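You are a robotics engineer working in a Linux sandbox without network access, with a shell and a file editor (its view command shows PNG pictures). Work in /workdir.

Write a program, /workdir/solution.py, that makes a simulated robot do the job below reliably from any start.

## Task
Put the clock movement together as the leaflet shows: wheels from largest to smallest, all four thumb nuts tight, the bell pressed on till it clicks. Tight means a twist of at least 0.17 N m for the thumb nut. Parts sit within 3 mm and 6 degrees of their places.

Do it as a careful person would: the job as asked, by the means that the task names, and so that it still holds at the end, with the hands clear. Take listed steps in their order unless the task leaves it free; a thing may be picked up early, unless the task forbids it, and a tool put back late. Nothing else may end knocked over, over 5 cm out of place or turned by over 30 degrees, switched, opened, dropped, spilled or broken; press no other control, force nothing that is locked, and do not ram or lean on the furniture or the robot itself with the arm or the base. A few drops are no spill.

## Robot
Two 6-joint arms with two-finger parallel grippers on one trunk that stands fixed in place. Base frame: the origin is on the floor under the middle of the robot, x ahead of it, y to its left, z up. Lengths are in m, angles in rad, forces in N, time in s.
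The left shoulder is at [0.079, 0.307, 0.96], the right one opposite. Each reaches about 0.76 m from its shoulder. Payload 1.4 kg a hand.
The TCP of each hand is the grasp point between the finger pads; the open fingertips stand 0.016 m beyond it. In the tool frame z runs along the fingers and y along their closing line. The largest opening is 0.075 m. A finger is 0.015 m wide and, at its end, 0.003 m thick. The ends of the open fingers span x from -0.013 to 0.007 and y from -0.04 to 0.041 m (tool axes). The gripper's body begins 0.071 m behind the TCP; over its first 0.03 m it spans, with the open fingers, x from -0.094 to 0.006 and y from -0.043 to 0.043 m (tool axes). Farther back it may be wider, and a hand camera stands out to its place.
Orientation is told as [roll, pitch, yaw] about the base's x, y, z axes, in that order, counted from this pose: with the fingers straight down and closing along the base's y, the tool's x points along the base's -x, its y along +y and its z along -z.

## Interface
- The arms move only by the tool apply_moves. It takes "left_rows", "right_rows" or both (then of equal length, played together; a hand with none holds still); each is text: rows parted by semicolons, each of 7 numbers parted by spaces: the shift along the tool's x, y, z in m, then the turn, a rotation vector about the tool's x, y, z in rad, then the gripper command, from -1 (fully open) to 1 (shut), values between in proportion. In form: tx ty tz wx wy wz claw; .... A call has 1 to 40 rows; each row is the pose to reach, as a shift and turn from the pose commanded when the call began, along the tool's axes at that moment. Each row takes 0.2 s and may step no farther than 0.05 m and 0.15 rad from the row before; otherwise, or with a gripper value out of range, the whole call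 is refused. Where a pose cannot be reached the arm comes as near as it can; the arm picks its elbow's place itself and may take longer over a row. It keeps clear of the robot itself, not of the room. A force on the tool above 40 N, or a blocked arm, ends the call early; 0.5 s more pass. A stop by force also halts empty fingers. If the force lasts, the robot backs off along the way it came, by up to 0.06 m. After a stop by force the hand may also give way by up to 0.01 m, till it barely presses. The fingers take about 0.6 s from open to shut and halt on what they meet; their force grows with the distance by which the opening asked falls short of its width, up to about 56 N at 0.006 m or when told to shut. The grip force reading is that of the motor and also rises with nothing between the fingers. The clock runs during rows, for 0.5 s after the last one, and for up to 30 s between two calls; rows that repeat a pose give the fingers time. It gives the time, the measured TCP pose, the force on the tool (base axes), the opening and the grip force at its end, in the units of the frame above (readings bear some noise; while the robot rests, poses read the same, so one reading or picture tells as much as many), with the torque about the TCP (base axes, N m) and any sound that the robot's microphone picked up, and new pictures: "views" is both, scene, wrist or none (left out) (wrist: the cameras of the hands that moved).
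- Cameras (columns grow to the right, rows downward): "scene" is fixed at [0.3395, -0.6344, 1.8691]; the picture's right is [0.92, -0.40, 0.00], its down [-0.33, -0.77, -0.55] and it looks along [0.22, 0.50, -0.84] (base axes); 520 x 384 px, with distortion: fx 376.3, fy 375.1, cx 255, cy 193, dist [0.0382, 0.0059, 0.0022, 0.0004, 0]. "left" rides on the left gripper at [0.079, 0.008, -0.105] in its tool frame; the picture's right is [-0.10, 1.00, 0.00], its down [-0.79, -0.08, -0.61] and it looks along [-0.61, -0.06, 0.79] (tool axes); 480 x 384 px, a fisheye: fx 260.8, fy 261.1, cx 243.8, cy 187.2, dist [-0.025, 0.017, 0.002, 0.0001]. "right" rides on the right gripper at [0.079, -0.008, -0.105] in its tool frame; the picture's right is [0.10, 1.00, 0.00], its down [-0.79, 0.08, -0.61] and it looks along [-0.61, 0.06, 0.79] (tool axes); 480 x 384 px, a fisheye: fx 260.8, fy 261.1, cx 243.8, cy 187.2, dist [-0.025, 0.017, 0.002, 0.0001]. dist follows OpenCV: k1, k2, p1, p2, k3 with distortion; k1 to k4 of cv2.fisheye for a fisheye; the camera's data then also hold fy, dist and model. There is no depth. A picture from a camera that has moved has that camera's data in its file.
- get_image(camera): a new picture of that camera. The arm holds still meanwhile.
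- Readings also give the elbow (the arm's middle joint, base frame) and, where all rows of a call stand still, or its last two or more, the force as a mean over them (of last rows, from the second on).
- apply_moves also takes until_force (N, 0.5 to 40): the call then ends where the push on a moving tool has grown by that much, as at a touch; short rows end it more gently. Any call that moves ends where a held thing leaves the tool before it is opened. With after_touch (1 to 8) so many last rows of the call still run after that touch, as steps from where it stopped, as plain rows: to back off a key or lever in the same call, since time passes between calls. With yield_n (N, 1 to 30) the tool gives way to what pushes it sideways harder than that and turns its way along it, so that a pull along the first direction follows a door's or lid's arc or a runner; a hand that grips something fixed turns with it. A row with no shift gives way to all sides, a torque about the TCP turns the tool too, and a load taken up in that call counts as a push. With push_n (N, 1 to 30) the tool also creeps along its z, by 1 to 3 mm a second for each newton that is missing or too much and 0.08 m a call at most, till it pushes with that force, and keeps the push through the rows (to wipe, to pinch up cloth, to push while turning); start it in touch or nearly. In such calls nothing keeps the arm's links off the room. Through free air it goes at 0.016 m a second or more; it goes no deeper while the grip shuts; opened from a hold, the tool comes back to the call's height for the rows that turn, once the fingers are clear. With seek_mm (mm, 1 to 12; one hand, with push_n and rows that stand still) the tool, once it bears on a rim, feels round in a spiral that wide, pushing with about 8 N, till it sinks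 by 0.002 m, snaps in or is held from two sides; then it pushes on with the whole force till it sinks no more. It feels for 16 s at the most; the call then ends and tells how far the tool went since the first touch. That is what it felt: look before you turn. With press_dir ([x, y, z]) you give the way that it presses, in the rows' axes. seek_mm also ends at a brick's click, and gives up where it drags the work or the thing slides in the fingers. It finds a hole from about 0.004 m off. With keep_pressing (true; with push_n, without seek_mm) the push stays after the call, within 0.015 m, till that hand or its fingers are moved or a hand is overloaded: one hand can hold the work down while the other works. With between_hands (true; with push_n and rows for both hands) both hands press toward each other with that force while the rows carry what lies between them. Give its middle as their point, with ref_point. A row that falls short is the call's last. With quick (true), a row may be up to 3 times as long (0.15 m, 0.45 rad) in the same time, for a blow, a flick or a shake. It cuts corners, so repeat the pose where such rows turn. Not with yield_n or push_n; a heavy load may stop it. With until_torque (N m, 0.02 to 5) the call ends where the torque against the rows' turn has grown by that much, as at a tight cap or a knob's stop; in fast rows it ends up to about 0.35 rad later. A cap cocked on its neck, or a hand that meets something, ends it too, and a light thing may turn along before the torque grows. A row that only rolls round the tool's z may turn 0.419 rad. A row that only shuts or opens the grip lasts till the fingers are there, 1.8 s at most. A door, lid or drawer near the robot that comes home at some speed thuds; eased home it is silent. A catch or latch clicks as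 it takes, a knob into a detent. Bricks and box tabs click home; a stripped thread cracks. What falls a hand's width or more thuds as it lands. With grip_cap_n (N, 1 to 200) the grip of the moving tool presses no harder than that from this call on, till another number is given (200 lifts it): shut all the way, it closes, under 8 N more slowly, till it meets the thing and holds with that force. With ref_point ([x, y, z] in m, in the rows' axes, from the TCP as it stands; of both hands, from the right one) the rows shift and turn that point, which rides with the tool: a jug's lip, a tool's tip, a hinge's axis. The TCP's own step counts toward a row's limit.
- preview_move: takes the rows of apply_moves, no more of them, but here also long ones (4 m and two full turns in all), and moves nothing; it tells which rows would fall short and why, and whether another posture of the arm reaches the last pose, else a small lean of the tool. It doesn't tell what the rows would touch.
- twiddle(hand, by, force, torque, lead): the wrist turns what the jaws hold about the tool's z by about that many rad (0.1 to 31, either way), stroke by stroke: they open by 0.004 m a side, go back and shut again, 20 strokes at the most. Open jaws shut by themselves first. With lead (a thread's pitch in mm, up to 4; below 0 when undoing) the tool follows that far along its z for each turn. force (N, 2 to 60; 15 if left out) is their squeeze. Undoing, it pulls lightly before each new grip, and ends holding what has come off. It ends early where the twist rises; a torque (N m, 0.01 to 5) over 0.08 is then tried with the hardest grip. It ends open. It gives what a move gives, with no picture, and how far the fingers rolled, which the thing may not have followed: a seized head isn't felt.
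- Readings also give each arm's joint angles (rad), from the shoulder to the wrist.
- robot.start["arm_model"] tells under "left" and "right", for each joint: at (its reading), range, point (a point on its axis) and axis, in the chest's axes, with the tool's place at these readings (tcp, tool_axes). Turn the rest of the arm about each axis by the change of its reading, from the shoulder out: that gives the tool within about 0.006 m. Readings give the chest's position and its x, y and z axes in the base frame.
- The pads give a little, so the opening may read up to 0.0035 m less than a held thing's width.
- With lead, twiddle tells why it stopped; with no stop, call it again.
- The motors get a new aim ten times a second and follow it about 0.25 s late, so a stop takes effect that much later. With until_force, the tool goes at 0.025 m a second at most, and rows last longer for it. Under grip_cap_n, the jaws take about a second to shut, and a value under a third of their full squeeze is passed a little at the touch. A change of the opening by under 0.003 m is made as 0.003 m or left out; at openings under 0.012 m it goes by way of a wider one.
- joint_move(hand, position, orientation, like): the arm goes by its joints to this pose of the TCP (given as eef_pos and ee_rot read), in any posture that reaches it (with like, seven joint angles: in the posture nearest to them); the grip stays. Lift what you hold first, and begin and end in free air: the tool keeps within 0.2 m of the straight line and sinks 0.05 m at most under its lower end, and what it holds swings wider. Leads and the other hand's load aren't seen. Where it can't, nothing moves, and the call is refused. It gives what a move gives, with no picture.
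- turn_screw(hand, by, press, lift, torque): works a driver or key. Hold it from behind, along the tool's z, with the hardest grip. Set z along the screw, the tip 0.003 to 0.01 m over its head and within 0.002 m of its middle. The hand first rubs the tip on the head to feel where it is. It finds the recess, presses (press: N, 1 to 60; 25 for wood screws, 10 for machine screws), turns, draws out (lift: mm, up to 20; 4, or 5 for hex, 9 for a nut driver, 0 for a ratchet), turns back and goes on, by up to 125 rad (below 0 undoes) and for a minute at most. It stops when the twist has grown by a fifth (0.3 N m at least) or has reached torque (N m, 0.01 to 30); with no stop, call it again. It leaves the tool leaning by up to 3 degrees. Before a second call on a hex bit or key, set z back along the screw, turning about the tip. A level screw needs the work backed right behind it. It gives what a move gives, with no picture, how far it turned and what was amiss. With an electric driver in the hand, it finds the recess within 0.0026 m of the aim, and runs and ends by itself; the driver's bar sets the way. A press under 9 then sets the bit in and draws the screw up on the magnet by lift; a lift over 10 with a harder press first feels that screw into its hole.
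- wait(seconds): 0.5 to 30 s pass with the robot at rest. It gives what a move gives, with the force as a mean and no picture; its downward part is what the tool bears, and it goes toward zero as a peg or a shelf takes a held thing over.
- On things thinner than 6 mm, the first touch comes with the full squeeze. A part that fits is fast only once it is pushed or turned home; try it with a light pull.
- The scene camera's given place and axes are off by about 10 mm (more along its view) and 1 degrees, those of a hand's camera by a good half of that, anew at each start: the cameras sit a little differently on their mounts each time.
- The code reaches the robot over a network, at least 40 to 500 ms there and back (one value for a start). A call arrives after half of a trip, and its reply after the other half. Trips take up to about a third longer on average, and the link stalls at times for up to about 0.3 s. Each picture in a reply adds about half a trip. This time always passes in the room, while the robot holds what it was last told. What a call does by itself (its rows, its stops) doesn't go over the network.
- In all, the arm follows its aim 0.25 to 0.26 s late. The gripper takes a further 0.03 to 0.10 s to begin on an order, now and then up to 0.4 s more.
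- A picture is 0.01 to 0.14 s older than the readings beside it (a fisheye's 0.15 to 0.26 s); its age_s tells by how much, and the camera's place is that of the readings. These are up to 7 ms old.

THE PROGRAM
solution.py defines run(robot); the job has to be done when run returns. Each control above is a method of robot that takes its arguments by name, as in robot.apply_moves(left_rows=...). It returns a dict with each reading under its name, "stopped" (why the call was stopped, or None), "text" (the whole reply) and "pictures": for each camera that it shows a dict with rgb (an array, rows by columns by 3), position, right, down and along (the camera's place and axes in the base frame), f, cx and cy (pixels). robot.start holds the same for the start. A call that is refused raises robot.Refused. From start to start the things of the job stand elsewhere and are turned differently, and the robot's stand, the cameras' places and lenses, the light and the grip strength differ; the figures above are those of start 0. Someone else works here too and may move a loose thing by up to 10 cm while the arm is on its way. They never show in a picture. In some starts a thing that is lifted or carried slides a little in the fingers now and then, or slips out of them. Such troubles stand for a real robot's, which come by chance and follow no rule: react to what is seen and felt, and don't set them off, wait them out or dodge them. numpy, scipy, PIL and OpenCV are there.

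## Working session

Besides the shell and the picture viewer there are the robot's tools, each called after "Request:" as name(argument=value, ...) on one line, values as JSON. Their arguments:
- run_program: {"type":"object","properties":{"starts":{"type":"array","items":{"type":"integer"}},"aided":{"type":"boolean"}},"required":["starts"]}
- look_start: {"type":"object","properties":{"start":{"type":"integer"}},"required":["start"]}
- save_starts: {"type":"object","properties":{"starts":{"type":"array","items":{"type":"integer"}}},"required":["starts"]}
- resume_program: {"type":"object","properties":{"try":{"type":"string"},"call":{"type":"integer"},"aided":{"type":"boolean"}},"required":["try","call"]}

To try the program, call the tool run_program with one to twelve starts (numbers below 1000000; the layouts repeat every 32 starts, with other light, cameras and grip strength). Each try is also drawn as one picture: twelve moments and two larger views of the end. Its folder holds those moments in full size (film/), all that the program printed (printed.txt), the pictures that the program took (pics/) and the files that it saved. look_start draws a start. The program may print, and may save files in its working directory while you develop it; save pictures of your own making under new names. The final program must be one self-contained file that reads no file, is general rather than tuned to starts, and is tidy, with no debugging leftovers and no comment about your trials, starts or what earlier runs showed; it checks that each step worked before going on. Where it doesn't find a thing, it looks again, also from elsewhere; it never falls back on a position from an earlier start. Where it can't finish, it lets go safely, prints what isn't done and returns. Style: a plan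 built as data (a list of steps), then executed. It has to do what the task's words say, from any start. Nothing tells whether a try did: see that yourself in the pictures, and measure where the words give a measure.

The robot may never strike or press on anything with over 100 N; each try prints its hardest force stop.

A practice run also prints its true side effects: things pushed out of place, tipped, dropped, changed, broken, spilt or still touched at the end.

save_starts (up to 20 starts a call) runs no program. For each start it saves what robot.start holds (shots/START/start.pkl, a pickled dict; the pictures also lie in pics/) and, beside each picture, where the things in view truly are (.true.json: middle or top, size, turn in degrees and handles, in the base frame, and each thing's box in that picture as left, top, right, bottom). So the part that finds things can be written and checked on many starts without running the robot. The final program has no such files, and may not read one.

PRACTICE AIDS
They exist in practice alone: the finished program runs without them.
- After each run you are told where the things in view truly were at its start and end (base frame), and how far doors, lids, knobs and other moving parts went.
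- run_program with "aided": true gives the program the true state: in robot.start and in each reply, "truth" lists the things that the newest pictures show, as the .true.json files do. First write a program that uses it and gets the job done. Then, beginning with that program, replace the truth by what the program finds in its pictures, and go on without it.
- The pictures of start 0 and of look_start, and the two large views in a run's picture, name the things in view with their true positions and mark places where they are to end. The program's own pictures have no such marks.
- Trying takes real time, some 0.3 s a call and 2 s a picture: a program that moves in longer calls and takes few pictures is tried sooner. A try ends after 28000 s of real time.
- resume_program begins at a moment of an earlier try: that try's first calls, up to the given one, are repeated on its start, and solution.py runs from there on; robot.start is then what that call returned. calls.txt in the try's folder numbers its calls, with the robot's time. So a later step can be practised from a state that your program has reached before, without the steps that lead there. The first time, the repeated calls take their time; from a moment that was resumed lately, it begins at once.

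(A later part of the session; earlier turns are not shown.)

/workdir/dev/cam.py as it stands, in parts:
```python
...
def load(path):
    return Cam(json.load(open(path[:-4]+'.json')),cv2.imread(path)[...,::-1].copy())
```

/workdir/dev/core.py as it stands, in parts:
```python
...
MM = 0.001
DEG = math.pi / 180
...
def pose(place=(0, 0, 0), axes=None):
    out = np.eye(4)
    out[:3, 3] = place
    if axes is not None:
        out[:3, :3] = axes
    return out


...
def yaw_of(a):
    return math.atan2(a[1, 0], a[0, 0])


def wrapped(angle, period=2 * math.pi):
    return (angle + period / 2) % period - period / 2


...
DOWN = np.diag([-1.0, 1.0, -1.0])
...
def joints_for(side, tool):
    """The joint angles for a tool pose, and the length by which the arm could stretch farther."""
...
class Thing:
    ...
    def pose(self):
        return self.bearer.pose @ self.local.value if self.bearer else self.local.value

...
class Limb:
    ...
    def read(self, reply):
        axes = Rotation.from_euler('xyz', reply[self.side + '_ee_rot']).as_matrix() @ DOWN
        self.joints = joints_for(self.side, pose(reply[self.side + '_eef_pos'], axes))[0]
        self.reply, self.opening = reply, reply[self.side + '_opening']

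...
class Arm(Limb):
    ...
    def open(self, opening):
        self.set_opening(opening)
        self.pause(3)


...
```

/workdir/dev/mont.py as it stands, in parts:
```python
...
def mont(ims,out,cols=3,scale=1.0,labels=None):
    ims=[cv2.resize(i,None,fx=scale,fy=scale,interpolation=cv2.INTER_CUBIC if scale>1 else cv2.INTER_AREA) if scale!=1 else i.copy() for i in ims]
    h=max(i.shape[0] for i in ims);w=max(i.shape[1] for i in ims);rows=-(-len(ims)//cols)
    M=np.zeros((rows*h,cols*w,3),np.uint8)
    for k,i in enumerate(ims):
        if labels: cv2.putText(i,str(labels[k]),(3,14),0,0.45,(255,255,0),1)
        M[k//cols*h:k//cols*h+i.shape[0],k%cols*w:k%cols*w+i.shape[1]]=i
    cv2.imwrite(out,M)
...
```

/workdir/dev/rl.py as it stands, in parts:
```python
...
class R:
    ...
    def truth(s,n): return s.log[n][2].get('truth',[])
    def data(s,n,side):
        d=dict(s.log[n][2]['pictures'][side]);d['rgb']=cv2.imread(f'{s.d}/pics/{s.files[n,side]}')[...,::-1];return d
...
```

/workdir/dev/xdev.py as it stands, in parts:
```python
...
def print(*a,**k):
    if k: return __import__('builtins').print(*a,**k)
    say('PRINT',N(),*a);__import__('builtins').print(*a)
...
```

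```bash
cd /workdir/dev; cat viz.py mont.py rp.py; awk '/STEP 11/,/STEP 12/' ../runs/020_start119/log.txt | grep -E -A1 "SINK" | grep -v "^--" | sed -e 's/.*play/ /' | paste - - | cut -c1-150 | tail -22; grep -E "over|lowered|MOUNTED" ../runs/020_start119/log.txt | sed -n '25,27p'
```

```text
import cv2,numpy as np
from mont import mont
def draw(pic,fits,z=3,box=None,gamma=.75):
    a=pic.rgb[...,::-1];a=(255*(a/max(150,np.percentile(a,99.5))).clip(0,1)**gamma).astype(np.uint8)
    im=cv2.resize(a,None,fx=z,fy=z,interpolation=cv2.INTER_CUBIC);U=[]
    for f in fits:
        d=f.detail
        for uv,w,g in zip(d['pixels'],d['weight'],d['agrees']):
            if w>0:
                p=((uv+.5)*z-.5)*8;cv2.circle(im,(int(p[0]),int(p[1])),7 if z<3 else 9,(0,255,0) if g>.4 else (255,0,255),-1,cv2.LINE_AA,3);U.append(uv)
    if box is None: return im
    if len(box)==2:
        c=((np.min(U,0)+np.max(U,0))/2).astype(int) if U else np.array([240,100]);x=int(np.clip(c[0]-box[0]//2,0,480-box[0]));y=int(np.clip(c[1]-box[1]//2,0,384-box[1]));box=(x,y,x+box[0],y+box[1])
    return im[int(box[1]*z):int(box[3]*z),int(box[0]*z):int(box[2]*z)]
import sys,cv2,numpy as np
def mont(ims,out,cols=3,scale=1.0,labels=None):
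    ims=[cv2.resize(i,None,fx=scale,fy=scale,interpolation=cv2.INTER_CUBIC if scale>1 else cv2.INTER_AREA) if scale!=1 else i.copy() for i in ims]
    h=max(i.shape[0] for i in ims);w=max(i.shape[1] for i in ims);rows=-(-len(ims)//cols)
    M=np.zeros((rows*h,cols*w,3),np.uint8)
    for k,i in enumerate(ims):
        if labels: cv2.putText(i,str(labels[k]),(3,14),0,0.45,(255,255,0),1)
        M[k//cols*h:k//cols*h+i.shape[0],k%cols*w:k%cols*w+i.shape[1]]=i
    cv2.imwrite(out,M)
if __name__=='__main__':
    fs=sys.argv[3:];mont([cv2.imread(f) for f in fs],'/workdir/tmp/m.png',int(sys.argv[1]),float(sys.argv[2]),[f.split('/')[-1] for f in fs])
"""replay the looks of a step through the present filter; compare held thing with the truth"""
from rl import *
import core,sys
class Fake:
    Refused=Exception
    def __init__(s,r):
        s.start=dict(r.log[0][2]);s.start['pictures']={k:dict(v) for k,v in s.start['pictures'].items()}
def setup(r,st):
    job=Assembler(Fake(r));allt=list(job.things);job.belief.restore(st['belief'])
    for t,(b,f) in zip(allt,st['things']): t.bearer=None if b is None else getattr(job,b) if isinstance(b,str) else allt[b];t.found=f
    for a,d in zip(job.arms,st['arms']): a.__dict__.update(d)
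    if st['closed']: job.plate.shape=core.MOVEMENT;job.things[:]=[t for t in job.things if t not in (job.front,*job.wheels,*job.pillars)]
    return job
def feed(r,job,n):
    l=r.looks[n];arm=getattr(job,l['side']);m=n
    while 'time' not in r.log[m][2] or l['side']+'_eef_pos' not in r.log[m][2]: m-=1
    o=dict(r.log[m][2]);o['pictures']={l['side']:r.data(n,l['side'])};arm.read(o);return arm
def rel(r,n,job,th):
    T=r.truth(n);P=[t for t in T if t['name']=='clock back plate'];L=[t for t in T if t['name']==NM.get(th.name,th.name)]
    if not P or not L: return None
    t=min(L,key=lambda t:np.linalg.norm(th.place+UP*.01-t['centre']));P=P[0]
    h={'thumb nut':.007,'pillar':.021,'bell':.014}.get(th.name,.02);mid=carried(th.pose,UP*h)
    PP=job.plate.pose;true=spin(-UP*P['yaw']*DEG)@(np.array(t['centre'])-[*P['centre'][:2],BENCH])
    return mid-carried(PP,true),t['tilt']
def episodes(r,steps):
    ends=[s['n'] for k,s in r.states[1:]]+[10**6]
    for (k,st),end in zip(r.states,ends):
        if k in steps: yield k,st,[n for n in r.looks if st['n']<n<=end]
def replay(r,k,st,ns,most=4):
    job=setup(r,st);out=[];held=0
    first=[n for n in ns if r.looks[n]['held'] is not None][0];th=job.things[r.looks[first]['held']]
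    for n in ns:
        arm=feed(r,job,n)
        if r.looks[n]['held'] is None:
            if held: break
            job.look(arm,th,th.doubt(3,.2,.1,1.5))
        else:
            if not held: job.take_over(arm,th);arm.held=th
            held+=1
            lk=job.look(arm,anew=True) if held<3 else job.look(arm,job.plate,job.plate.doubt(3,.2,.1,1.5))
            e=rel(r,n,job,th)
            if held>3 and e is not None and lk.saw(job.plate):
                u=unit(th.place-arm.camera[:3,3]);v=unit(np.cross(UP,u));out.append([e[0]@u/MM,e[0]@v/MM,e[0]@np.cross(u,v)/MM,e[1]-math.acos(min(1,th.pose[2,2]))/DEG,lk.fits[th].score*100,math.acos(-u[2])/DEG])
                if len(out)>=most: break
    return np.mean(out,0) if out else None
def report(names,steps=(12,13,14,15)):
    A=[]
    for nm in names:
        r=R(nm)
        for k,st,ns in episodes(r,steps):
            e=replay(r,k,st,ns)
            if e is not None: A.append(e)
    A=np.array(A);print('range',A[:,0],'rms',np.sqrt((A[:,:3]**2).mean(0)));return A
if __name__=='__main__':
    print(report(sys.argv[1:]))
   SINK 563 1.3 F [-3.  -2.1  3.8]	  [-0.2  0.1 -0.6] true [-1.  2. 87.] tilt 0 yaw 84.0 est [-2.1  1.2 89.6]
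   SINK 576 1.2 F [-1.4 -1.   0.4]	  [ 0.2  0.  -0.6] true [ 1.  1. 87.] tilt 0 yaw 85.0 est [ 0.1  0.5 89.4]
   SINK 588 1.0 F [-3.2 -2.8  0.5]	  [-0.7 -0.1 -0.3] true [ 0. -2. 86.] tilt 0 yaw 84.0 est [-0.3 -2.6 89.4]
   SINK 599 1.0 F [-3.3 -2.2  3.5]	  [-0.4  0.2 -0.4] true [-1.  5. 87.] tilt 0 yaw 85.0 est [-1.   3.8 89.2]
   SINK 620 1.0 F [-0.9 -1.7  3.8]	  [-0.6  0.2 -0.1] true [-2.  2. 87.] tilt 0 yaw 85.0 est [-3.   1.6 89. ]
   SINK 641 2.0 F [-2.  -0.9  1.3]	  [ 0.1 -0.  -0.7] true [-0.  2. 87.] tilt 1 yaw 83.0 est [-1.2  0.9 90.1]
   SINK 653 1.0 F [-2.4 -2.4  1.3]	  [ 0.  -0.2 -0.7] true [-1. -1. 86.] tilt 1 yaw 83.0 est [-1.3 -1.3 89.2]
   SINK 662 2.5 F [-0.3  0.4  2.1]	  [ 0.2  0.6 -0.6] true [-0.  3. 87.] tilt 1 yaw 84.0 est [-1.   2.8 90.6]
   SINK 672 2.6 F [-2.  -1.   1.8]	  [-0.4  0.  -0.4] true [-2.  2. 87.] tilt 1 yaw 84.0 est [-3.   1.5 90.7]
   SINK 701 2.9 F [-0.9 -1.   0.5]	  [-0.1  0.5 -0.4] true [ 1.  2. 87.] tilt 1 yaw 83.0 est [-0.3  0.8 91. ]
   SINK 712 1.8 F [-0.6 -0.4  2.3]	  [-0.8 -0.1  0.1] true [-1. -2. 86.] tilt 1 yaw 83.0 est [-1.3 -3.7 89.8]
   SINK 727 2.5 F [-1.2 -1.   0.5]	  [ 0.3  0.3 -0.4] true [-1.  6. 87.] tilt 1 yaw 83.0 est [-1.2  4.8 90.4]
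   SINK 752 1.6 F [-1.9 -1.   0.4]	  [-0.   0.2 -0.4] true [-1.  2. 87.] tilt 0 yaw 83.0 est [-2.2  0.5 89.3]
   SINK 774 -2.2 F [-2.  -0.7  5.2]	  [-0.   0.1 -0.5] true [-0.  1. 81.] tilt 3 yaw 83.0 est [-0.7  0.2 86. ]
   SINK 789 0.9 F [-2.3 -2.1  1.7]	  [-0.4 -0.2 -0.1] true [-2.  1. 87.] tilt 0 yaw 83.0 est [-2.2 -0.3 88.8]
   SINK 802 0.6 F [-2.4 -1.7  0.4]	  [-0.1  0.1 -0.5] true [-0.  3. 87.] tilt 0 yaw 83.0 est [-1.6  2.1 88.4]
   SINK 821 1.4 F [-1.1 -2.1  1.1]	  [-0.   0.2 -0.3] true [-3.  3. 87.] tilt 0 yaw 83.0 est [-3.9  1.5 89.3]
   SINK 834 1.6 F [ 0.3 -1.2  1.8]	  [ 0.   0.  -0.6] true [ 1.  1. 87.] tilt 1 yaw 83.0 est [ 0.1 -0.  89.9]
   SINK 851 1.1 F [-1.5 -2.5  1.7]	  [-0.   0.1 -0.5] true [-2. -2. 86.] tilt 1 yaw 83.0 est [-1.9 -2.8 89.3]
   SINK 868 0.6 F [-1.3 -1.   4. ]	  [-0.1  0.2 -0.7] true [ 0.  5. 87.] tilt 0 yaw 83.0 est [-0.6  4.5 88.7]
   SINK 903 0.1 F [-1.9 -2.5  3.7]	  [-0.1  0.2 -0.4] true [-2.  2. 87.] tilt 0 yaw 83.0 est [-2.1  1.5 88.4]
   SINK 915 -10.8 F [-0.9 -1.8 -1.8]	  [-0.3  0.1  0.5] true [ 0.  0. 73.] tilt 2 yaw 82.0 est [ 0.3 -0.6 76.6]
PRINT 496 Trouble with "put the front plate on": the front plate did not go over its pin
PRINT 601 Trouble with "put the front plate on": the front plate did not go over its pin
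PRINT 729 Trouble with "put the front plate on": the front plate did not go over its pin
```

```bash
cd /workdir/dev; cat > s40.py <<'E'
from rl import *
import re,sys
def J(r,n,side):
    while side+'_eef_pos' not in r.log[n][2]: n-=1
    o=r.log[n][2];ax=Rotation.from_euler('xyz',o[side+'_ee_rot']).as_matrix()@DOWN
    return joints_for(side,pose(o[side+'_eef_pos'],ax))[0]
def main(nm,step,most=12):
    r=R(nm);txt=open(r.d+'/log.txt').read().split('STEP %d '%step)[1].split('STEP')[0]
    ev=re.findall(r'aim (\d+) (\[.*?\])\n +SINK (\d+)',txt)
    for a,ms,b in ev[:most]:
        a,b=int(a),int(b);na=max(n for n in r.looks if n<=a);nb=min(n for n in r.looks if n>=b);out=[]
        for n in na,nb:
            l=r.looks[n];P=l['things'][3][1];F=l['things'][l['held']][1]
            out.append('%s lean %s yaw %.1f'%((F[:3,3]-P[:3,3])/MM,F[:2,2]/DEG,wrapped(yaw_of(F)-yaw_of(P),math.pi)/DEG))
        s=r.looks[na]['side']
        print(na,ms,out[0],'->',out[1],'dJ1',(J(r,a+1,s)-J(r,a,s))*1000,'dJ',(J(r,nb,s)-J(r,a,s))*1000)
main(sys.argv[1],int(sys.argv[2]))
E
python s40.py 020_start119 11; for k in 96 99 101 104 105 106 114 124 125; do echo $k; python s40.py 020_start$k 11; done
```

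```text
380 [-0.2  0.  -0.1] [ 0.6  0.6 96. ] lean [-0.4 -1.3] yaw -0.1 -> [-0.5  0.1 89.4] lean [ 1.5 -0.6] yaw 0.8 dJ1 [ 1.9  5.3  5.  -8.2  1.6  2.3] dJ [ 1.  19.2 -2.1 -2.5 -0.2  0.6]
405 [-0.4 -1.6 -0.4] [ 0.4 -0.8 96.4] lean [-1.4 -0.4] yaw -0.3 -> [-0.5 -1.8 90.6] lean [-0.5  0. ] yaw -0.3 dJ1 [ 0.2 15.5 -3.3  3.7  0.3 -0.2] dJ [-0.7 15.4 -0.3  1.8 -0.3 -1.8]
427 [-0.3  0.4  0.2] [-1.6  1.4 95.9] lean [-1.1 -0.8] yaw 0.1 -> [-2.9  0.4 89.6] lean [-0.5 -0.2] yaw 0.1 dJ1 [ 0.2  6.6 -2.6  5.3 -0.7  1.8] dJ [-0.9 19.8 -3.8  4.  -1.7  0.7]
440 [ 0.1  0.3 -0.1] [ 3.   1.3 99.5] lean [-1.3 -1.4] yaw -0.1 -> [ 1.1 -0.4 88.5] lean [ 0.2 -0.2] yaw -0.1 dJ1 [ 0.2 22.3  3.1 -2.8 -1.2 -0.4] dJ [ 0.9 34.  -9.8  8.4 -0.2 -0.1]
460 [-0.5 -0.1  0.2] [ 0.9  2.7 99.5] lean [-1.1 -1.2] yaw 0.2 -> [-1.1  0.6 88.6] lean [ 0.2 -0.2] yaw 0.1 dJ1 [-0.9 23.2  2.6 -0.  -1.4  1.1] dJ [-0.1 28.7 -4.7  7.1 -0.   2.3]
472 [ 0.1 -0.3  0.1] [ 0.6 -0.7 97.8] lean [-1.2 -0.5] yaw 0.1 -> [-0.9 -2.2 88.5] lean [-0.2  0.2] yaw -0.0 dJ1 [-1.5 21.4 -0.5  2.1 -0.9  0.9] dJ [-0.  22.2  0.7  0.3 -0.8  1.4]
479 [-0.3 -0.6 -0.1] [-3.6  0.6 94.4] lean [-0.5 -0.7] yaw -0.0 -> [-4.4 -0.  88.5] lean [-0.  0.] yaw -0.0 dJ1 [-1.   3.9  2.4 -2.2  0.4  2. ] dJ [-1.3 20.5 -7.3  5.   0.4 -0.3]
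490 [-0.3 -0.2 -0.1] [ 4.1  0.4 99.1] lean [-0.8 -0.7] yaw -0.1 -> [ 2.7 -0.9 88.4] lean [0.2 0.2] yaw -0.0 dJ1 [ 0.5 24.7 -0.7 -2.5  0.1 -0.4] dJ [ 0.8 30.4 -6.9  3.3 -1.1 -0.6]
508 [0.6 0.1 0.1] [ 1.4  1.3 98.5] lean [-1.2 -0.7] yaw 0.1 -> [-0.2 -0.3 88.5] lean [-0.   0.4] yaw -0.0 dJ1 [-1.7 21.9 -0.6  0.1 -0.  -0.4] dJ [ 1.  29.4 -8.   8.1  0.5  0.5]
519 [0.  0.2 0. ] [ 0.1  0.6 94.5] lean [-0.7 -0.5] yaw 0.0 -> [-0.2  0.4 88.7] lean [-0.2 -0.1] yaw 0.0 dJ1 [ 0.8  1.7  1.  -3.7  1.8  0.5] dJ [-1.1 16.8 -2.4 -1.4  0.3 -1.3]
531 [-0.3  0.2  0. ] [-2.   1.1 94.4] lean [-0.7 -0.8] yaw 0.0 -> [-2.5  0.7 88.8] lean [ 0.  -0.2] yaw -0.0 dJ1 [-0.6  2.8  3.5 -5.7  0.5 -0.4] dJ [ 0.  19.9 -7.6  4.7  1.8 -0.2]
543 [-0.2 -0.1  0. ] [ 1.6 -0.  94.3] lean [-0.9 -0.1] yaw 0.0 -> [ 0.3  0.5 89.8] lean [0.7 0.1] yaw 1.1 dJ1 [-0.6 -0.2  1.9 -6.2 -0.6 -0.9] dJ [-0.8 16.  -1.7  0.2  0.2 -0.5]
96
361 [-0.   0.3 -0.3] [ 2.4  1.6 98. ] lean [-0.9 -0.2] yaw -0.2 -> [-0.2  0.2 74.2] lean [0.5 0.3] yaw -0.1 dJ1 [ 1.3 23.4  5.5 -4.1  1.3  1.7] dJ [ 1.7 48.9 -0.5 -6.7  2.2  2.2]
99
409 [0.2 0.2 0.2] [ 0.6  1.  94.9] lean [-1.1 -0.4] yaw 0.2 -> [-2.2 -1.6 76.4] lean [0.1 1. ] yaw 0.0 dJ1 [ 1.2  6.   7.9 -8.5  0.6 -0.5] dJ [ 1.1 34.1  5.8 -7.3  0.5  1.1]
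101
567 [-0.2  0.  -0.1] [  1.9   1.2 100.1] lean [-1.4 -0.8] yaw -0.1 -> [-1.9 -0.1 87.2] lean [ 0.1 -0. ] yaw -0.1 dJ1 [ 1.2 20.   7.9 -4.8 -0.8  0. ] dJ [ 1.9 33.2  1.5  0.4 -0.7  1.5]
577 [ 0.  -0.1 -0.1] [ 1.5  0.8 97. ] lean [-1.4 -0.4] yaw -0.1 -> [-0.8 -0.1 87.5] lean [-0.2  0.2] yaw -0.1 dJ1 [ 1.2 16.  -2.2  3.1  1.2  1.5] dJ [ 0.9 27.8 -4.8  3.8  1.3  2.3]
593 [ 0.2  0.2 -0. ] [-0.3 -0.8 92.7] lean [-0.8 -0.6] yaw -0.0 -> [-1.1 -2.3 88.9] lean [0.2 0.4] yaw -0.6 dJ1 [ 1.1  4.2  1.  -1.5  1.8  0.7] dJ [ -1.   25.1 -12.6   4.9   0.3   1.4]
613 [ 0.4 -0.5 -0.1] [ 2.6  1.6 95. ] lean [-0.7 -0.9] yaw -0.1 -> [-0.7 -0.1 78.5] lean [0.6 0.1] yaw 0.0 dJ1 [-0.5  8.7  1.2 -2.7  1.2  0.8] dJ [ 0.  44.7 -4.2 -2.7  0.6 -3.6]
104
346 [ 0.3 -0.2 -0. ] [ 1.6  0.7 92.4] lean [-0.9 -0.1] yaw -0.0 -> [ 0.1 -0.7 77.1] lean [-0.1  1.1] yaw -0.0 dJ1 [-1.1  0.7  3.5 -3.6 -2.1 -1.1] dJ [  0.6  29.4  10.5 -13.4   1.5  -0.5]
105
404 [ 0.1 -0.3 -0.3] [-0.1  0.1 92.3] lean [-0.8 -0.2] yaw -0.2 -> [-1.6 -0.8 78.9] lean [0.5 0.7] yaw -0.2 dJ1 [ 1.5  1.3 -2.8  4.5 -0.1 -0.5] dJ [  0.6  36.1 -13.1   6.1  -0.2   0.4]
106
460 [-0.4  0.2 -0.1] [ 1.5  1.  96.6] lean [-0.7 -0.9] yaw -0.1 -> [-0.3  0.8 88.3] lean [ 0.3 -0.3] yaw 0.0 dJ1 [-0.1  2.6  4.3 -3.8 -2.7  0.3] dJ [-0.  17.4  0.4 -0.9 -2.3  2.2]
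469 [ 0.3 -0.4 -0.3] [ 2.2  0.3 97.2] lean [-0.8 -0.6] yaw -0.3 -> [ 1.6  0.4 79.1] lean [0.1 0. ] yaw -0.2 dJ1 [ 0.2  4.8 -1.4 -0.5 -0.5 -0.9] dJ [  1.   43.  -10.2  -4.9  -1.6  -0.3]
114
442 [-0.3  0.   0. ] [-0.2  1.  93.2] lean [-0.6 -0.5] yaw 0.0 -> [-1.1 -0.7 86.6] lean [-0.   0.4] yaw -0.1 dJ1 [-0.2  9.   6.8 -3.   0.7 -0.4] dJ [-0.4 19.4 -9.2  7.1  2.8  0.1]
452 [ 0.4 -0.5 -0.1] [ 0.6  0.6 93.7] lean [-0.6 -0.3] yaw -0.1 -> [ 0.2  0.1 85.1] lean [-0.3  0.1] yaw -0.1 dJ1 [ -0.9  17.6 -12.8   6.5   1.1  -1.2] dJ [  1.2  12.6  11.4 -12.8   2.1   0.8]
476 [-0.9  1.6 -0. ] [-2.1  3.6 96.1] lean [-2.  -1.1] yaw -0.0 -> [-3.   2.6 89.4] lean [-1.4 -0.4] yaw -0.1 dJ1 [ -0.3  20.  -15.1  13.3   1.    0.2] dJ [-0.5 15.9 -1.9  1.9  1.1 -0.4]
490 [ 0.1 -0.  -0. ] [ 2.   0.6 94. ] lean [-0.7 -0.7] yaw -0.0 -> [-0.4 -1.4 75.5] lean [0.9 0.7] yaw -0.1 dJ1 [ 1.5  7.6 -0.3  5.2  1.8  1. ] dJ [  3.9  54.7 -29.5  13.1   1.5   1.1]
124
402 [ 0.6 -0.1 -0.3] [ 2.8  0.9 97.1] lean [-0.5 -1. ] yaw -0.2 -> [ 1.3 -1.  80.3] lean [ 0.7 -0.1] yaw 0.1 dJ1 [-0.7  6.6 -1.1  1.6  0.6 -0.3] dJ [-0.3 34.2  3.6 -9.5 -0.  -3.6]
125
412 [-1.8 -1.2 -0.4] [ -0.   -1.9 100. ] lean [-0.7  0. ] yaw -0.3 -> [-2.2 -0.5 88.5] lean [-0.2  0.3] yaw -1.3 dJ1 [ 0.4 11.   2.8 -4.4 -0.6  0.8] dJ [ 1.3 34.5 -7.7  2.5  1.7  1. ]
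436 [ 0.6 -1.  -0.2] [ 1.7 -1.6 97.1] lean [-0.8  1. ] yaw -0.2 -> [ 2.  -1.  88.7] lean [ 0.5 -0.5] yaw -0.6 dJ1 [ 1.  14.5 -7.9  7.5  0.3  1.2] dJ [  0.7  28.3 -13.5   2.3   0.2   0.3]
455 [0.2 0.  0.1] [-0.3  1.3 92.5] lean [-0.9  0.1] yaw 0.1 -> [-1.6  1.1 76.5] lean [ 0.9 -0.1] yaw -0.1 dJ1 [-1.   3.4 -7.8 10.1  1.2  3.1] dJ [ -1.   44.  -20.1  10.3   2.4   3. ]
```

```bash
cd /workdir/dev; cat > s41.py <<'E'
from rl import *
import sys,glob,os
for d in sorted(glob.glob('../runs/0[12]*/log.pkl')):
    nm=d.split('/')[-2]
    try: log=pickle.load(open(d,'rb'))
    except Exception as e: continue
    for i,(n,k,o) in enumerate(log):
        if o.get('stopped') and 'left the tool' in o['stopped']:
            side='left' if 'left_rows' in k else 'right'
            rows=k[side+'_rows'].split(';')
            j=i-1
            while side+'_eef_pos' not in log[j][2]: j-=1
            print(nm,i,o['stopped'][:30],len(rows),'rows; z',round(log[j][2][side+'_eef_pos'][2]*1000),'->',round(o[side+'_eef_pos'][2]*1000),'open',log[j][2][side+'_opening'],o[side+'_opening'],'F',log[j][2][side+'_grasp_force'],o.get('heard'))
E
python s41.py; sed -n '/STEP 12/,$p' ../runs/020_start125/log.txt | cut -c1-190 | sed -n '1,60p'
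```

```text
015_start24 62 stopped in row 8 (right hand): 9 rows; z 856 -> 856 open 0.0221 0.0 F 54.6 None
020_start114 1067 stopped in row 4 (right hand): 22 rows; z 822 -> 929 open 0.0137 0.0 F 51.9 None
020_start116 259 stopped in row 5 (left hand):  5 rows; z 809 -> 836 open 0.0144 0.0 F 57.3 None
020_start125 483 stopped in row 8 (right hand): 16 rows; z 926 -> 812 open 0.0234 0.0 F 51.2 None
020_start125 530 stopped in row 7 (left hand):  16 rows; z 806 -> 928 open 0.0222 0.0 F 50.5 thud
020_start96 30 stopped in row 5 (left hand):  5 rows; z 806 -> 832 open 0.0126 0.0 F 56.2 None
STEP 12 470 t1092 real1815 screw thumb nut 1 tight
  PICK 470 thumb nut right t8 take1 give35 c0.3 [ 496.2 -296.   760.2]
    look 472 r bpl:60 bb:95 play [0.7 0.7 0.2] 
    look 473 r bpl:54 bb:95 prr:39- bb:78 play [0.1 0.1 0.3] 
    look 474 r bpl:62 bb:95 play [0.5 0.5 1.1] 
    look 475 r prr:72 tnn:84 bb:77 tnn:88 play [-0.1  0.  -0. ] 
    look 476 r prr:75 tnn:79 bb:81 tnn:85 play [ 0.5  0.3 -0.8] 
    look 477 r prr:79 tnn:76 bb:78 tnn:85 play [ 0.4 -0.1 -0.6] 
    look 478 r tnn:72 bb:82 tnn:84 play [ 0.4 -0.  -0.3] 
   centre 478 [-0.2 -1.3  0.2]
    look 479 r bb:78 tnn:85 tnn:82 play [ 0.1  0.  -0.3] true [456.  21.   0.] tilt 1 yaw -34.0 est [454.4  17.8   1.1]
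    look 481 r prr:80 bb:81 tnn:88 tnn:79 play [-1.   0.8  0.5] true [457.  12.  27.] tilt 3 yaw -34.0 est [455.7  11.   29.7]
  picked 481 open 23.4 pinch [-1.8 -0.  11.8] true [457.  12.  27.] tilt 3 yaw -34.0 est [455.7  11.   29.7]
  SETDOWN 481 [412.6 -52.6 760. ]
  !! 483 apply_moves stopped in row 8 (right hand): the held thing left the tool; the commanded pose is now the measured one None
PRINT 483 Trouble with "screw thumb nut 1 tight": the right arm was stopped (stopped in row 8 (right hand): the held thing left the tool; the commanded pose is now the measured one)
  LOOKFOR 487 thumb nut
  stock 490 cc[678 -70] bb[427 175] prr[ 423 -131] bpl[568 151] tnn[ 382 -353] tnn[ 387 -254] tnn[ 430 -327] tnn[461 -34] bb[ 529 -134]
  PICK 490 thumb nut left t29 take-40 give0 c13.0 [461.4 -34.5 760. ]
    look 492 l prr:49 bpl:58 tnn:62 bb:84 tnn:90 play [1.5 0.8 0.4] 
    look 493 l prr:46- tnn:42 tnn:83 tnn:73 bb:71 play [ 1.4  1.1 -0.7] 
    look 494 l prr:48 tnn:33- tnn:81 tnn:62 tnn:46 bb:52 play [ 0.4 -0.5 -0.8] 
    look 495 l prr:48 tnn:34- tnn:81 tnn:62 tnn:45 bb:71 play [ 0.5  0.5 -1.6] 
    look 497 l prr:64 tnn:33- tnn:35- tnn:48- tnn:38- bb:69- play [0.9 0.4 0.2] 
    look 498 l prr:60 tnn:38- tnn:54 tnn:33- tnn:19- bb:22- play [-0.4 -0.1 -0.3] 
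    look 500 l prr:61 tnn:38- tnn:59 tnn:31- tnn:22- bb:27- play [-0.6 -0.  -0.4] 
    look 501 l prr:60 tnn:37- tnn:55 tnn:32- tnn:21- bb:31- play [-0.4  0.1 -0.2] 
    look 503 l prr:60 tnn:41- tnn:58 tnn:34- tnn:18- bb:21- play [-0.1  0.1 -0. ] 
    look 504 l prr:57 tnn:41- tnn:59 tnn:33- tnn:19- bb:18- play [-0.2  0.  -0.1] 
   centre 505 [1.5 0.2 1.7]
PRINT 506 Trouble with "screw thumb nut 1 tight": the fingers did not close on the thumb nut as they should
  PICK 510 thumb nut left t29 take-40 give0 c12.9 [460.6 -34.5 760.1]
    look 511 l prr:24- bpl:58- tnn:18- bb:32- tnn:25- play [0. 0. 0.] 
    look 512 l prr:24- bpl:59- tnn:64 bb:37- tnn:29- play [0.2 0.  0. ] 
    look 513 l prr:55 tnn:58 tnn:48 tnn:33- tnn:13- bb:19- play [-0.6 -0.2  0.2] 
    look 514 l prr:55 tnn:52 tnn:37- tnn:52 tnn:45 bb:18- play [-0.3 -0.6  0.3] 
    look 515 l prr:59 tnn:36- tnn:20- tnn:51 tnn:39- bb:17- play [1.4 0.4 0.5] 
    look 516 l prr:59 tnn:38- tnn:15- tnn:51 tnn:39- bb:17- play [1.  0.1 0.2] 
    look 518 l prr:59 tnn:35- tnn:31- tnn:48 tnn:41- bb:14- play [0.8 0.2 0.2] 
    look 519 l prr:60 tnn:36- tnn:20- tnn:52 tnn:40- bb:21- play [0.5 0.1 0.1] 
    look 521 l prr:60 tnn:32- tnn:26- tnn:51 tnn:42- bb:16- play [0.5 0.1 0. ] 
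    look 522 l prr:58 tnn:33- tnn:27- tnn:51 tnn:42- bb:15- play [0.4 0.1 0. ] 
    look 524 l prr:60 tnn:35- tnn:24- tnn:44 tnn:40- bb:14- play [ 0.5 -0.1  0. ] 
    look 525 l prr:59 tnn:35- tnn:25- tnn:47 tnn:42- bb:21- play [ 0.4 -0.1 -0. ] 
   centre 526 [-1.9  0.7  0.2]
    look 527 l prr:58 tnn:29- tnn:49 tnn:44 tnn:50 play [ 0.1 -0.1 -0.2] true [211. -45.   0.] tilt 179 yaw 116.0 est [220.9 -43.2   2. ]
    look 529 l prr:51 tnn:44 tnn:24- tnn:19- tnn:53 play [-0.8 -0.  -0.1] true [206. -55.  16.] tilt 177 yaw 116.0 est [215.7 -53.   20.3]
  picked 529 open 22.2 pinch [-3.3 -0.3 12.7] true [206. -55.  16.] tilt 177 yaw 116.0 est [215.7 -53.   20.3]
  !! 530 apply_moves stopped in row 7 (left hand): the held thing left the tool; the commanded pose is now the measured one thud
PRINT 530 Trouble with "screw thumb nut 1 tight": the left arm was stopped (stopped in row 7 (left hand): the held thing left the tool; the commanded pose is now the measured one)
  LOOKFOR 534 thumb nut
  stock 537 cc[678 -71] bb[427 175] prr[ 430 -162] bpl[568 152] tnn[ 383 -353] tnn[ 387 -254] tnn[ 431 -327] tnn[433  31] bb[ 529 -133]
  PICK 537 thumb nut left t29 take-96 give0 c16.8 [433.3  30.8 760.1]
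    look 538 l prr:45- tnn:70 bb:71 play [ 1.7 -0.   0.7] 
    look 539 l prr:55 bb:83- tnn:40- bb:23- play [ 0.2 -0.  -0.1] 
    look 540 l prr:53- bb:88- tnn:43- bb:84 play [ 0.8 -0.3  0.7] 
    look 542 l prr:66 bb:86- tnn:43- bb:85- play [-0.3  0.1  0. ] 
    look 543 l prr:65 bb:84- tnn:42- bb:85- play [-0.3  0.1 -0. ] 
    look 545 l prr:61 bb:84- tnn:46- play [-0.5  0.1 -0.5] 
    look 546 l prr:64 bb:84- tnn:39- play [-0.4  0.  -0.4] 
```

```bash
cd /workdir/dev; cat > s42.py <<'E'
from rl import *
r=R('020_start125');ims=[]
for n in (477,493,495,500,527):
    l=r.looks[n];ims.append(cv2.cvtColor(np.ascontiguousarray(r.data(n,l['side'])['rgb']),cv2.COLOR_RGB2BGR)[40:300,90:400])
r=R('020_start114')
ns=[k for k in r.files if k[0]>1067][:2]
for n,s in ns[:1]: ims.append(cv2.cvtColor(np.ascontiguousarray(r.data(n,s)['rgb']),cv2.COLOR_RGB2BGR)[40:300,90:400])
print([t for t in r.truth(ns[0][0]) if 'bell' in t['name']])
mont(ims,'../tmp/m.png',3,1.6)
E
python s42.py
```

```text
[{'name': 'copper bell', 'centre': [0.427, -0.34, 0.772], 'size': [0.044, 0.042, 0.028], 'yaw': 25.0, 'tilt': 125, 'foot_top_z': [0.742, 0.803]}]
```

View /workdir/tmp/m.png

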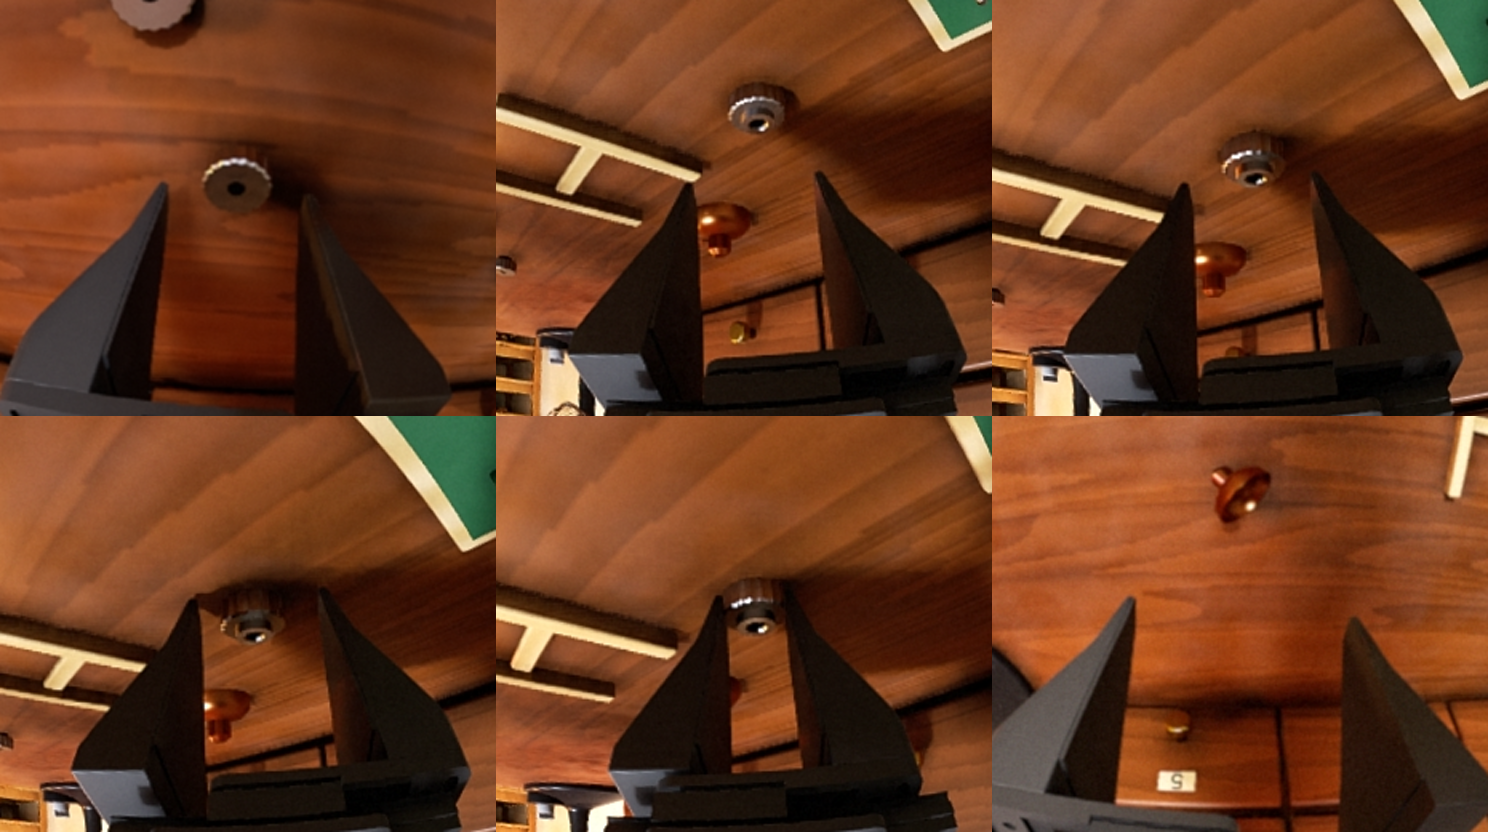

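```bash
cd /workdir/runs; show(){ echo "== $1 $2"; awk -v a=$2 -v b=$3 '{for(i=1;i<=3;i++) if($i ~ /^[0-9]+$/ && $1!="STEP"){n=$i;break}} n>=a&&n<=b' 020_start$1/log.txt | sed -e 's/play \[[^]]*\]//' | cut -c1-170; }; show 123 48 75; show 114 88 104;  show 99 325 350; show 101 445 462
```

```text
== 123 48
    look 48 r bb:91 lww:48 mw:52 sb:67 pp:70 pp:53 pp:57  true [-181. -111.    8.] tilt 1 yaw -88.0 est [-178.9 -112.9   12.6]
    look 50 r bb:86 lww:68 mw:49 sb:66 pp:58 pp:62 pp:74  true [-177. -115.   17.] tilt 2 yaw -88.0 est [-178.7 -112.8   22.9]
  picked 50 open 13.4 pinch [-0.9 -0.2 10.7] true [-177. -115.   17.] tilt 2 yaw -88.0 est [-178.7 -112.8   22.9]
    look 51 r bpl:67 bb:67 mw:16- lww:24- sb:39- sww:17-  true [-22. -27. 113.] tilt 4 yaw -106.0 est [-19.5 -27.4 118. ]
    look 52 r bpl:55 bb:76 mw:17- sb:42- sww:19-  true [-34.  -7.  68.] tilt 2 yaw -106.0 est [-32.7  -6.9  71.7]
    look 53 r bpl:52 bb:75 mw:16- sb:35- sww:5-  true [-38.   0.  73.] tilt 0 yaw -106.0 est [-36.7   0.2  74.3]
   aim 53 [0.1 0.  0. ]
   SINK 57 -8.1 F [ 0.9  0.5 -1.2]
    look 58 r bpl:58 bb:69 mw:17- sb:40- sww:16-  true [-36.  -2.  55.] tilt 2 yaw -106.0 est [-35.   -2.2  57.8]
  over 58 [ 0.9 -0.2 26.8] seat [-35.9  -2.   31. ] true [-36.  -2.  55.] tilt 2 yaw -106.0 est [-35.   -2.2  57.8]
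    look 63 r bpl:55 bb:68 sww:18- mw:21- sb:41-  true [-36.  -2.  37.] tilt 2 yaw -106.0 est [-35.5  -2.8  40. ]
PRINT 63 Trouble with "put the spring barrel on its pin": the spring barrel is stuck on its pin
  SETDOWN 66 [501.2 -93.2 760. ]
    look 68 r bb:85 bpl:28- sww:51 mw:54 sb:53 pp:68 tnn:20- pp:60 pp:53  true [  26. -106.   16.] tilt 0 yaw -107.0 est [  21.6 -100.8   19.4]
    look 69 r bb:85 bpl:27- mw:47 sww:47 sb:47- pp:62 tnn:21- pp:64 pp:50  true [  33. -110.    7.] tilt 1 yaw -106.0 est [  29.2 -105.9   11.9]
   SINK 73 1.9 F [-1.  -0.8  1.4]
== 114 88
    look 88 l bpl:69 fpp:63 prr:52 bb:69- mw:79 sww:61 sb:45- tnn:22-  true [-38.  -1.  74.] tilt 1 yaw -129.0 est [-38.8   0.9  76.1]
   aim 88 [1.  1.3 0. ]
   SINK 94 -9.6 F [ 0.7 -0.9 -1.2]
    look 95 l bpl:72 fpp:60 prr:48 sww:60 mw:77 sb:40- tnn:24- pp:50  true [-36.  -2.  54.] tilt 2 yaw -129.0 est [-36.5  -0.5  55.7]
  over 95 [-0.6  1.5 24.7] seat [-35.9  -2.   31. ] true [-36.  -2.  54.] tilt 2 yaw -129.0 est [-36.5  -0.5  55.7]
    look 98 l bpl:69 fpp:66 prr:45- sww:35- sb:41- tnn:85 pp:26- mw:24-  true [-37.  -2.  30.] tilt 1 yaw -128.0 est [-40.6  -8.7  39.8]
PRINT 98 Trouble with "put the spring barrel on its pin": the spring barrel is stuck on its pin
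    look 102 l bpl:71 fpp:67 prr:61 bb:85- sww:62 mw:70 sb:52 tnn:81  true [-37.   8. 115.] tilt 0 yaw -128.0 est [-39.2  10.7 114. ]
    look 103 l bpl:70 prr:46- fpp:63 bb:62 mw:76 sww:61 sb:47 tnn:32- pp:58  true [-34.  -4.  77.] tilt 1 yaw -128.0 est [-34.9  -1.6  78.8]
    look 104 l bpl:70 prr:45- fpp:65 bb:66 mw:81 sww:58 sb:47 tnn:29-  true [-37.   0.  77.] tilt 1 yaw -128.0 est [-37.8   2.1  77.9]
   aim 104 [ 0.4 -0.1  0. ]
== 99 325
   SINK 329 -9.7 F [-0.6  0.5  0.1]
    look 330 l bpl:67 prr:47- bb:94 pp:37- pp:37- pp:58 mw:45- sb:19-  true [-61. -41.  79.] tilt 1 yaw -118.0 est [-60.2 -37.7  77.9]
  over 330 [-0.2  1.7 46.9] seat [-60.  -39.4  31. ] true [-61. -41.  79.] tilt 1 yaw -118.0 est [-60.2 -37.7  77.9]
    look 333 l bpl:63 prr:45- bb:91 pp:38- tnn:76 pp:57 sb:69  true [-60. -40.  32.] tilt 0 yaw -118.0 est [-58.9 -37.3  30.8]
  lowered 333 [ 1.1  2.1 -0.2] F [-0.6  0.6  0.1] open 14.4 true [-60. -40.  32.] tilt 0 yaw -118.0 est [-58.9 -37.3  30.8]
    look 336 l prr:59 bb:94 bpl:61 pp:60 pp:46- sb:38- lww:37- mw:39- pp:25-  
PRINT 336 Trouble with "put pillar 4 on its stud": the pillar does not sit on its seat
  PICK 340 pillar left t8 take-28 give-28 c1.2 [405.2 115.1 793.9]
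    look 341 l prr:62 bb:94 bpl:61 pp:63 sb:34- lww:39- pp:40- mw:37- pp:20-  
    look 342 l prr:43- bb:94 bpl:65 pp:54 sb:31- pp:47 lww:42-  
    look 343 l fpp:46- prr:20- bb:93 bpl:53 pp:60 sb:38- pp:49 tnn:86 lww:50  
    look 344 l fpp:43- prr:43- bb:93 bpl:56 pp:66 pp:56 sb:40- tnn:87 lww:56  
    look 345 l fpp:40- prr:45- bb:93 bpl:55 pp:51 pp:62 sb:47 tnn:87 lww:58  
   centre 345 [-0.6 -0.5  0.3]
    look 346 l prr:48 bb:91 bpl:51 pp:51 tnn:77 sb:73 pp:56  true [-60. -40.  31.] tilt 1 yaw -118.0 est [-59.2 -36.7  29.1]
    look 348 l prr:50 bb:94 bpl:68 pp:55 sb:30- pp:68 mw:47- pp:22-  true [-60. -40.  65.] tilt 1 yaw -118.0 est [-60.6 -36.8  61.3]
  picked 348 open 14.4 pinch [-2.1  0.3 12.2] true [-60. -40.  65.] tilt 1 yaw -118.0 est [-60.6 -36.8  61.3]
    look 349 l bpl:60 prr:60 bb:94 mw:70 sww:73 pp:54 pp:52 pp:62 sb:34-  true [-60. -40. 126.] tilt 3 yaw -118.0 est [-58.3 -35.5 123.3]
    look 350 l bpl:61 prr:59 bb:94 mw:68 sww:76 pp:55 pp:53 pp:62 sb:32-  true [-60. -41. 104.] tilt 4 yaw -119.0 est [-58.5 -36.2 102.1]
== 101 445
   SINK 445 -9.5 F [ 0.8 -1.6  0.1]
    look 446 l bpl:61 fpp:60 prr:4- bb:61 sb:57 lww:60 sww:67 bb:79 mw:62 tnn:82 pp:56 tnn:81 pp:53 pp:67 pp:27-  true [-62. -40.  75.] tilt 2 yaw -113.0 est [-60.2 -39.8
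  over 446 [-0.2 -0.4 46.9] seat [-60.  -39.4  31. ] true [-62. -40.  75.] tilt 2 yaw -113.0 est [-60.2 -39.8  77.9]
    look 451 l bpl:55 fpp:51 prr:34- sb:51 lww:50 bb:70 tnn:85 pp:55 tnn:75 pp:50 pp:68 pp:44-  true [-61. -40.  33.] tilt 2 yaw -114.0 est [-58.3 -40.3  33.9]
  lowered 451 [ 1.7 -0.9  2.9] F [ 0.5 -1.1  4.5] open 13.9 true [-61. -40.  33.] tilt 2 yaw -114.0 est [-58.3 -40.3  33.9]
    look 454 l fpp:57 bpl:54 prr:3- bb:85 pp:64 sb:60 lww:59 bb:74 pp:61 tnn:79 tnn:81 pp:53 pp:60 tnn:73 sww:44- mw:58  
PRINT 454 Trouble with "put pillar 4 on its stud": the pillar does not sit on its seat
  PICK 458 pillar right t8 take33 give33 c1.2 [396.3 -77.7 793.8]
    look 460 r bb:93 bpl:54 pp:23- mw:51 lww:51 sb:32- sww:59 tnn:64 pp:34- pp:48 tnn:81 pp:34-  
    look 461 r bb:93 bpl:48 pp:19- mw:60 lww:51 sb:47 sww:62 tnn:61 pp:46- pp:49 tnn:56 pp:30-  
PRINT 462 Trouble with "put pillar 4 on its stud": the pillar is not where it was
```

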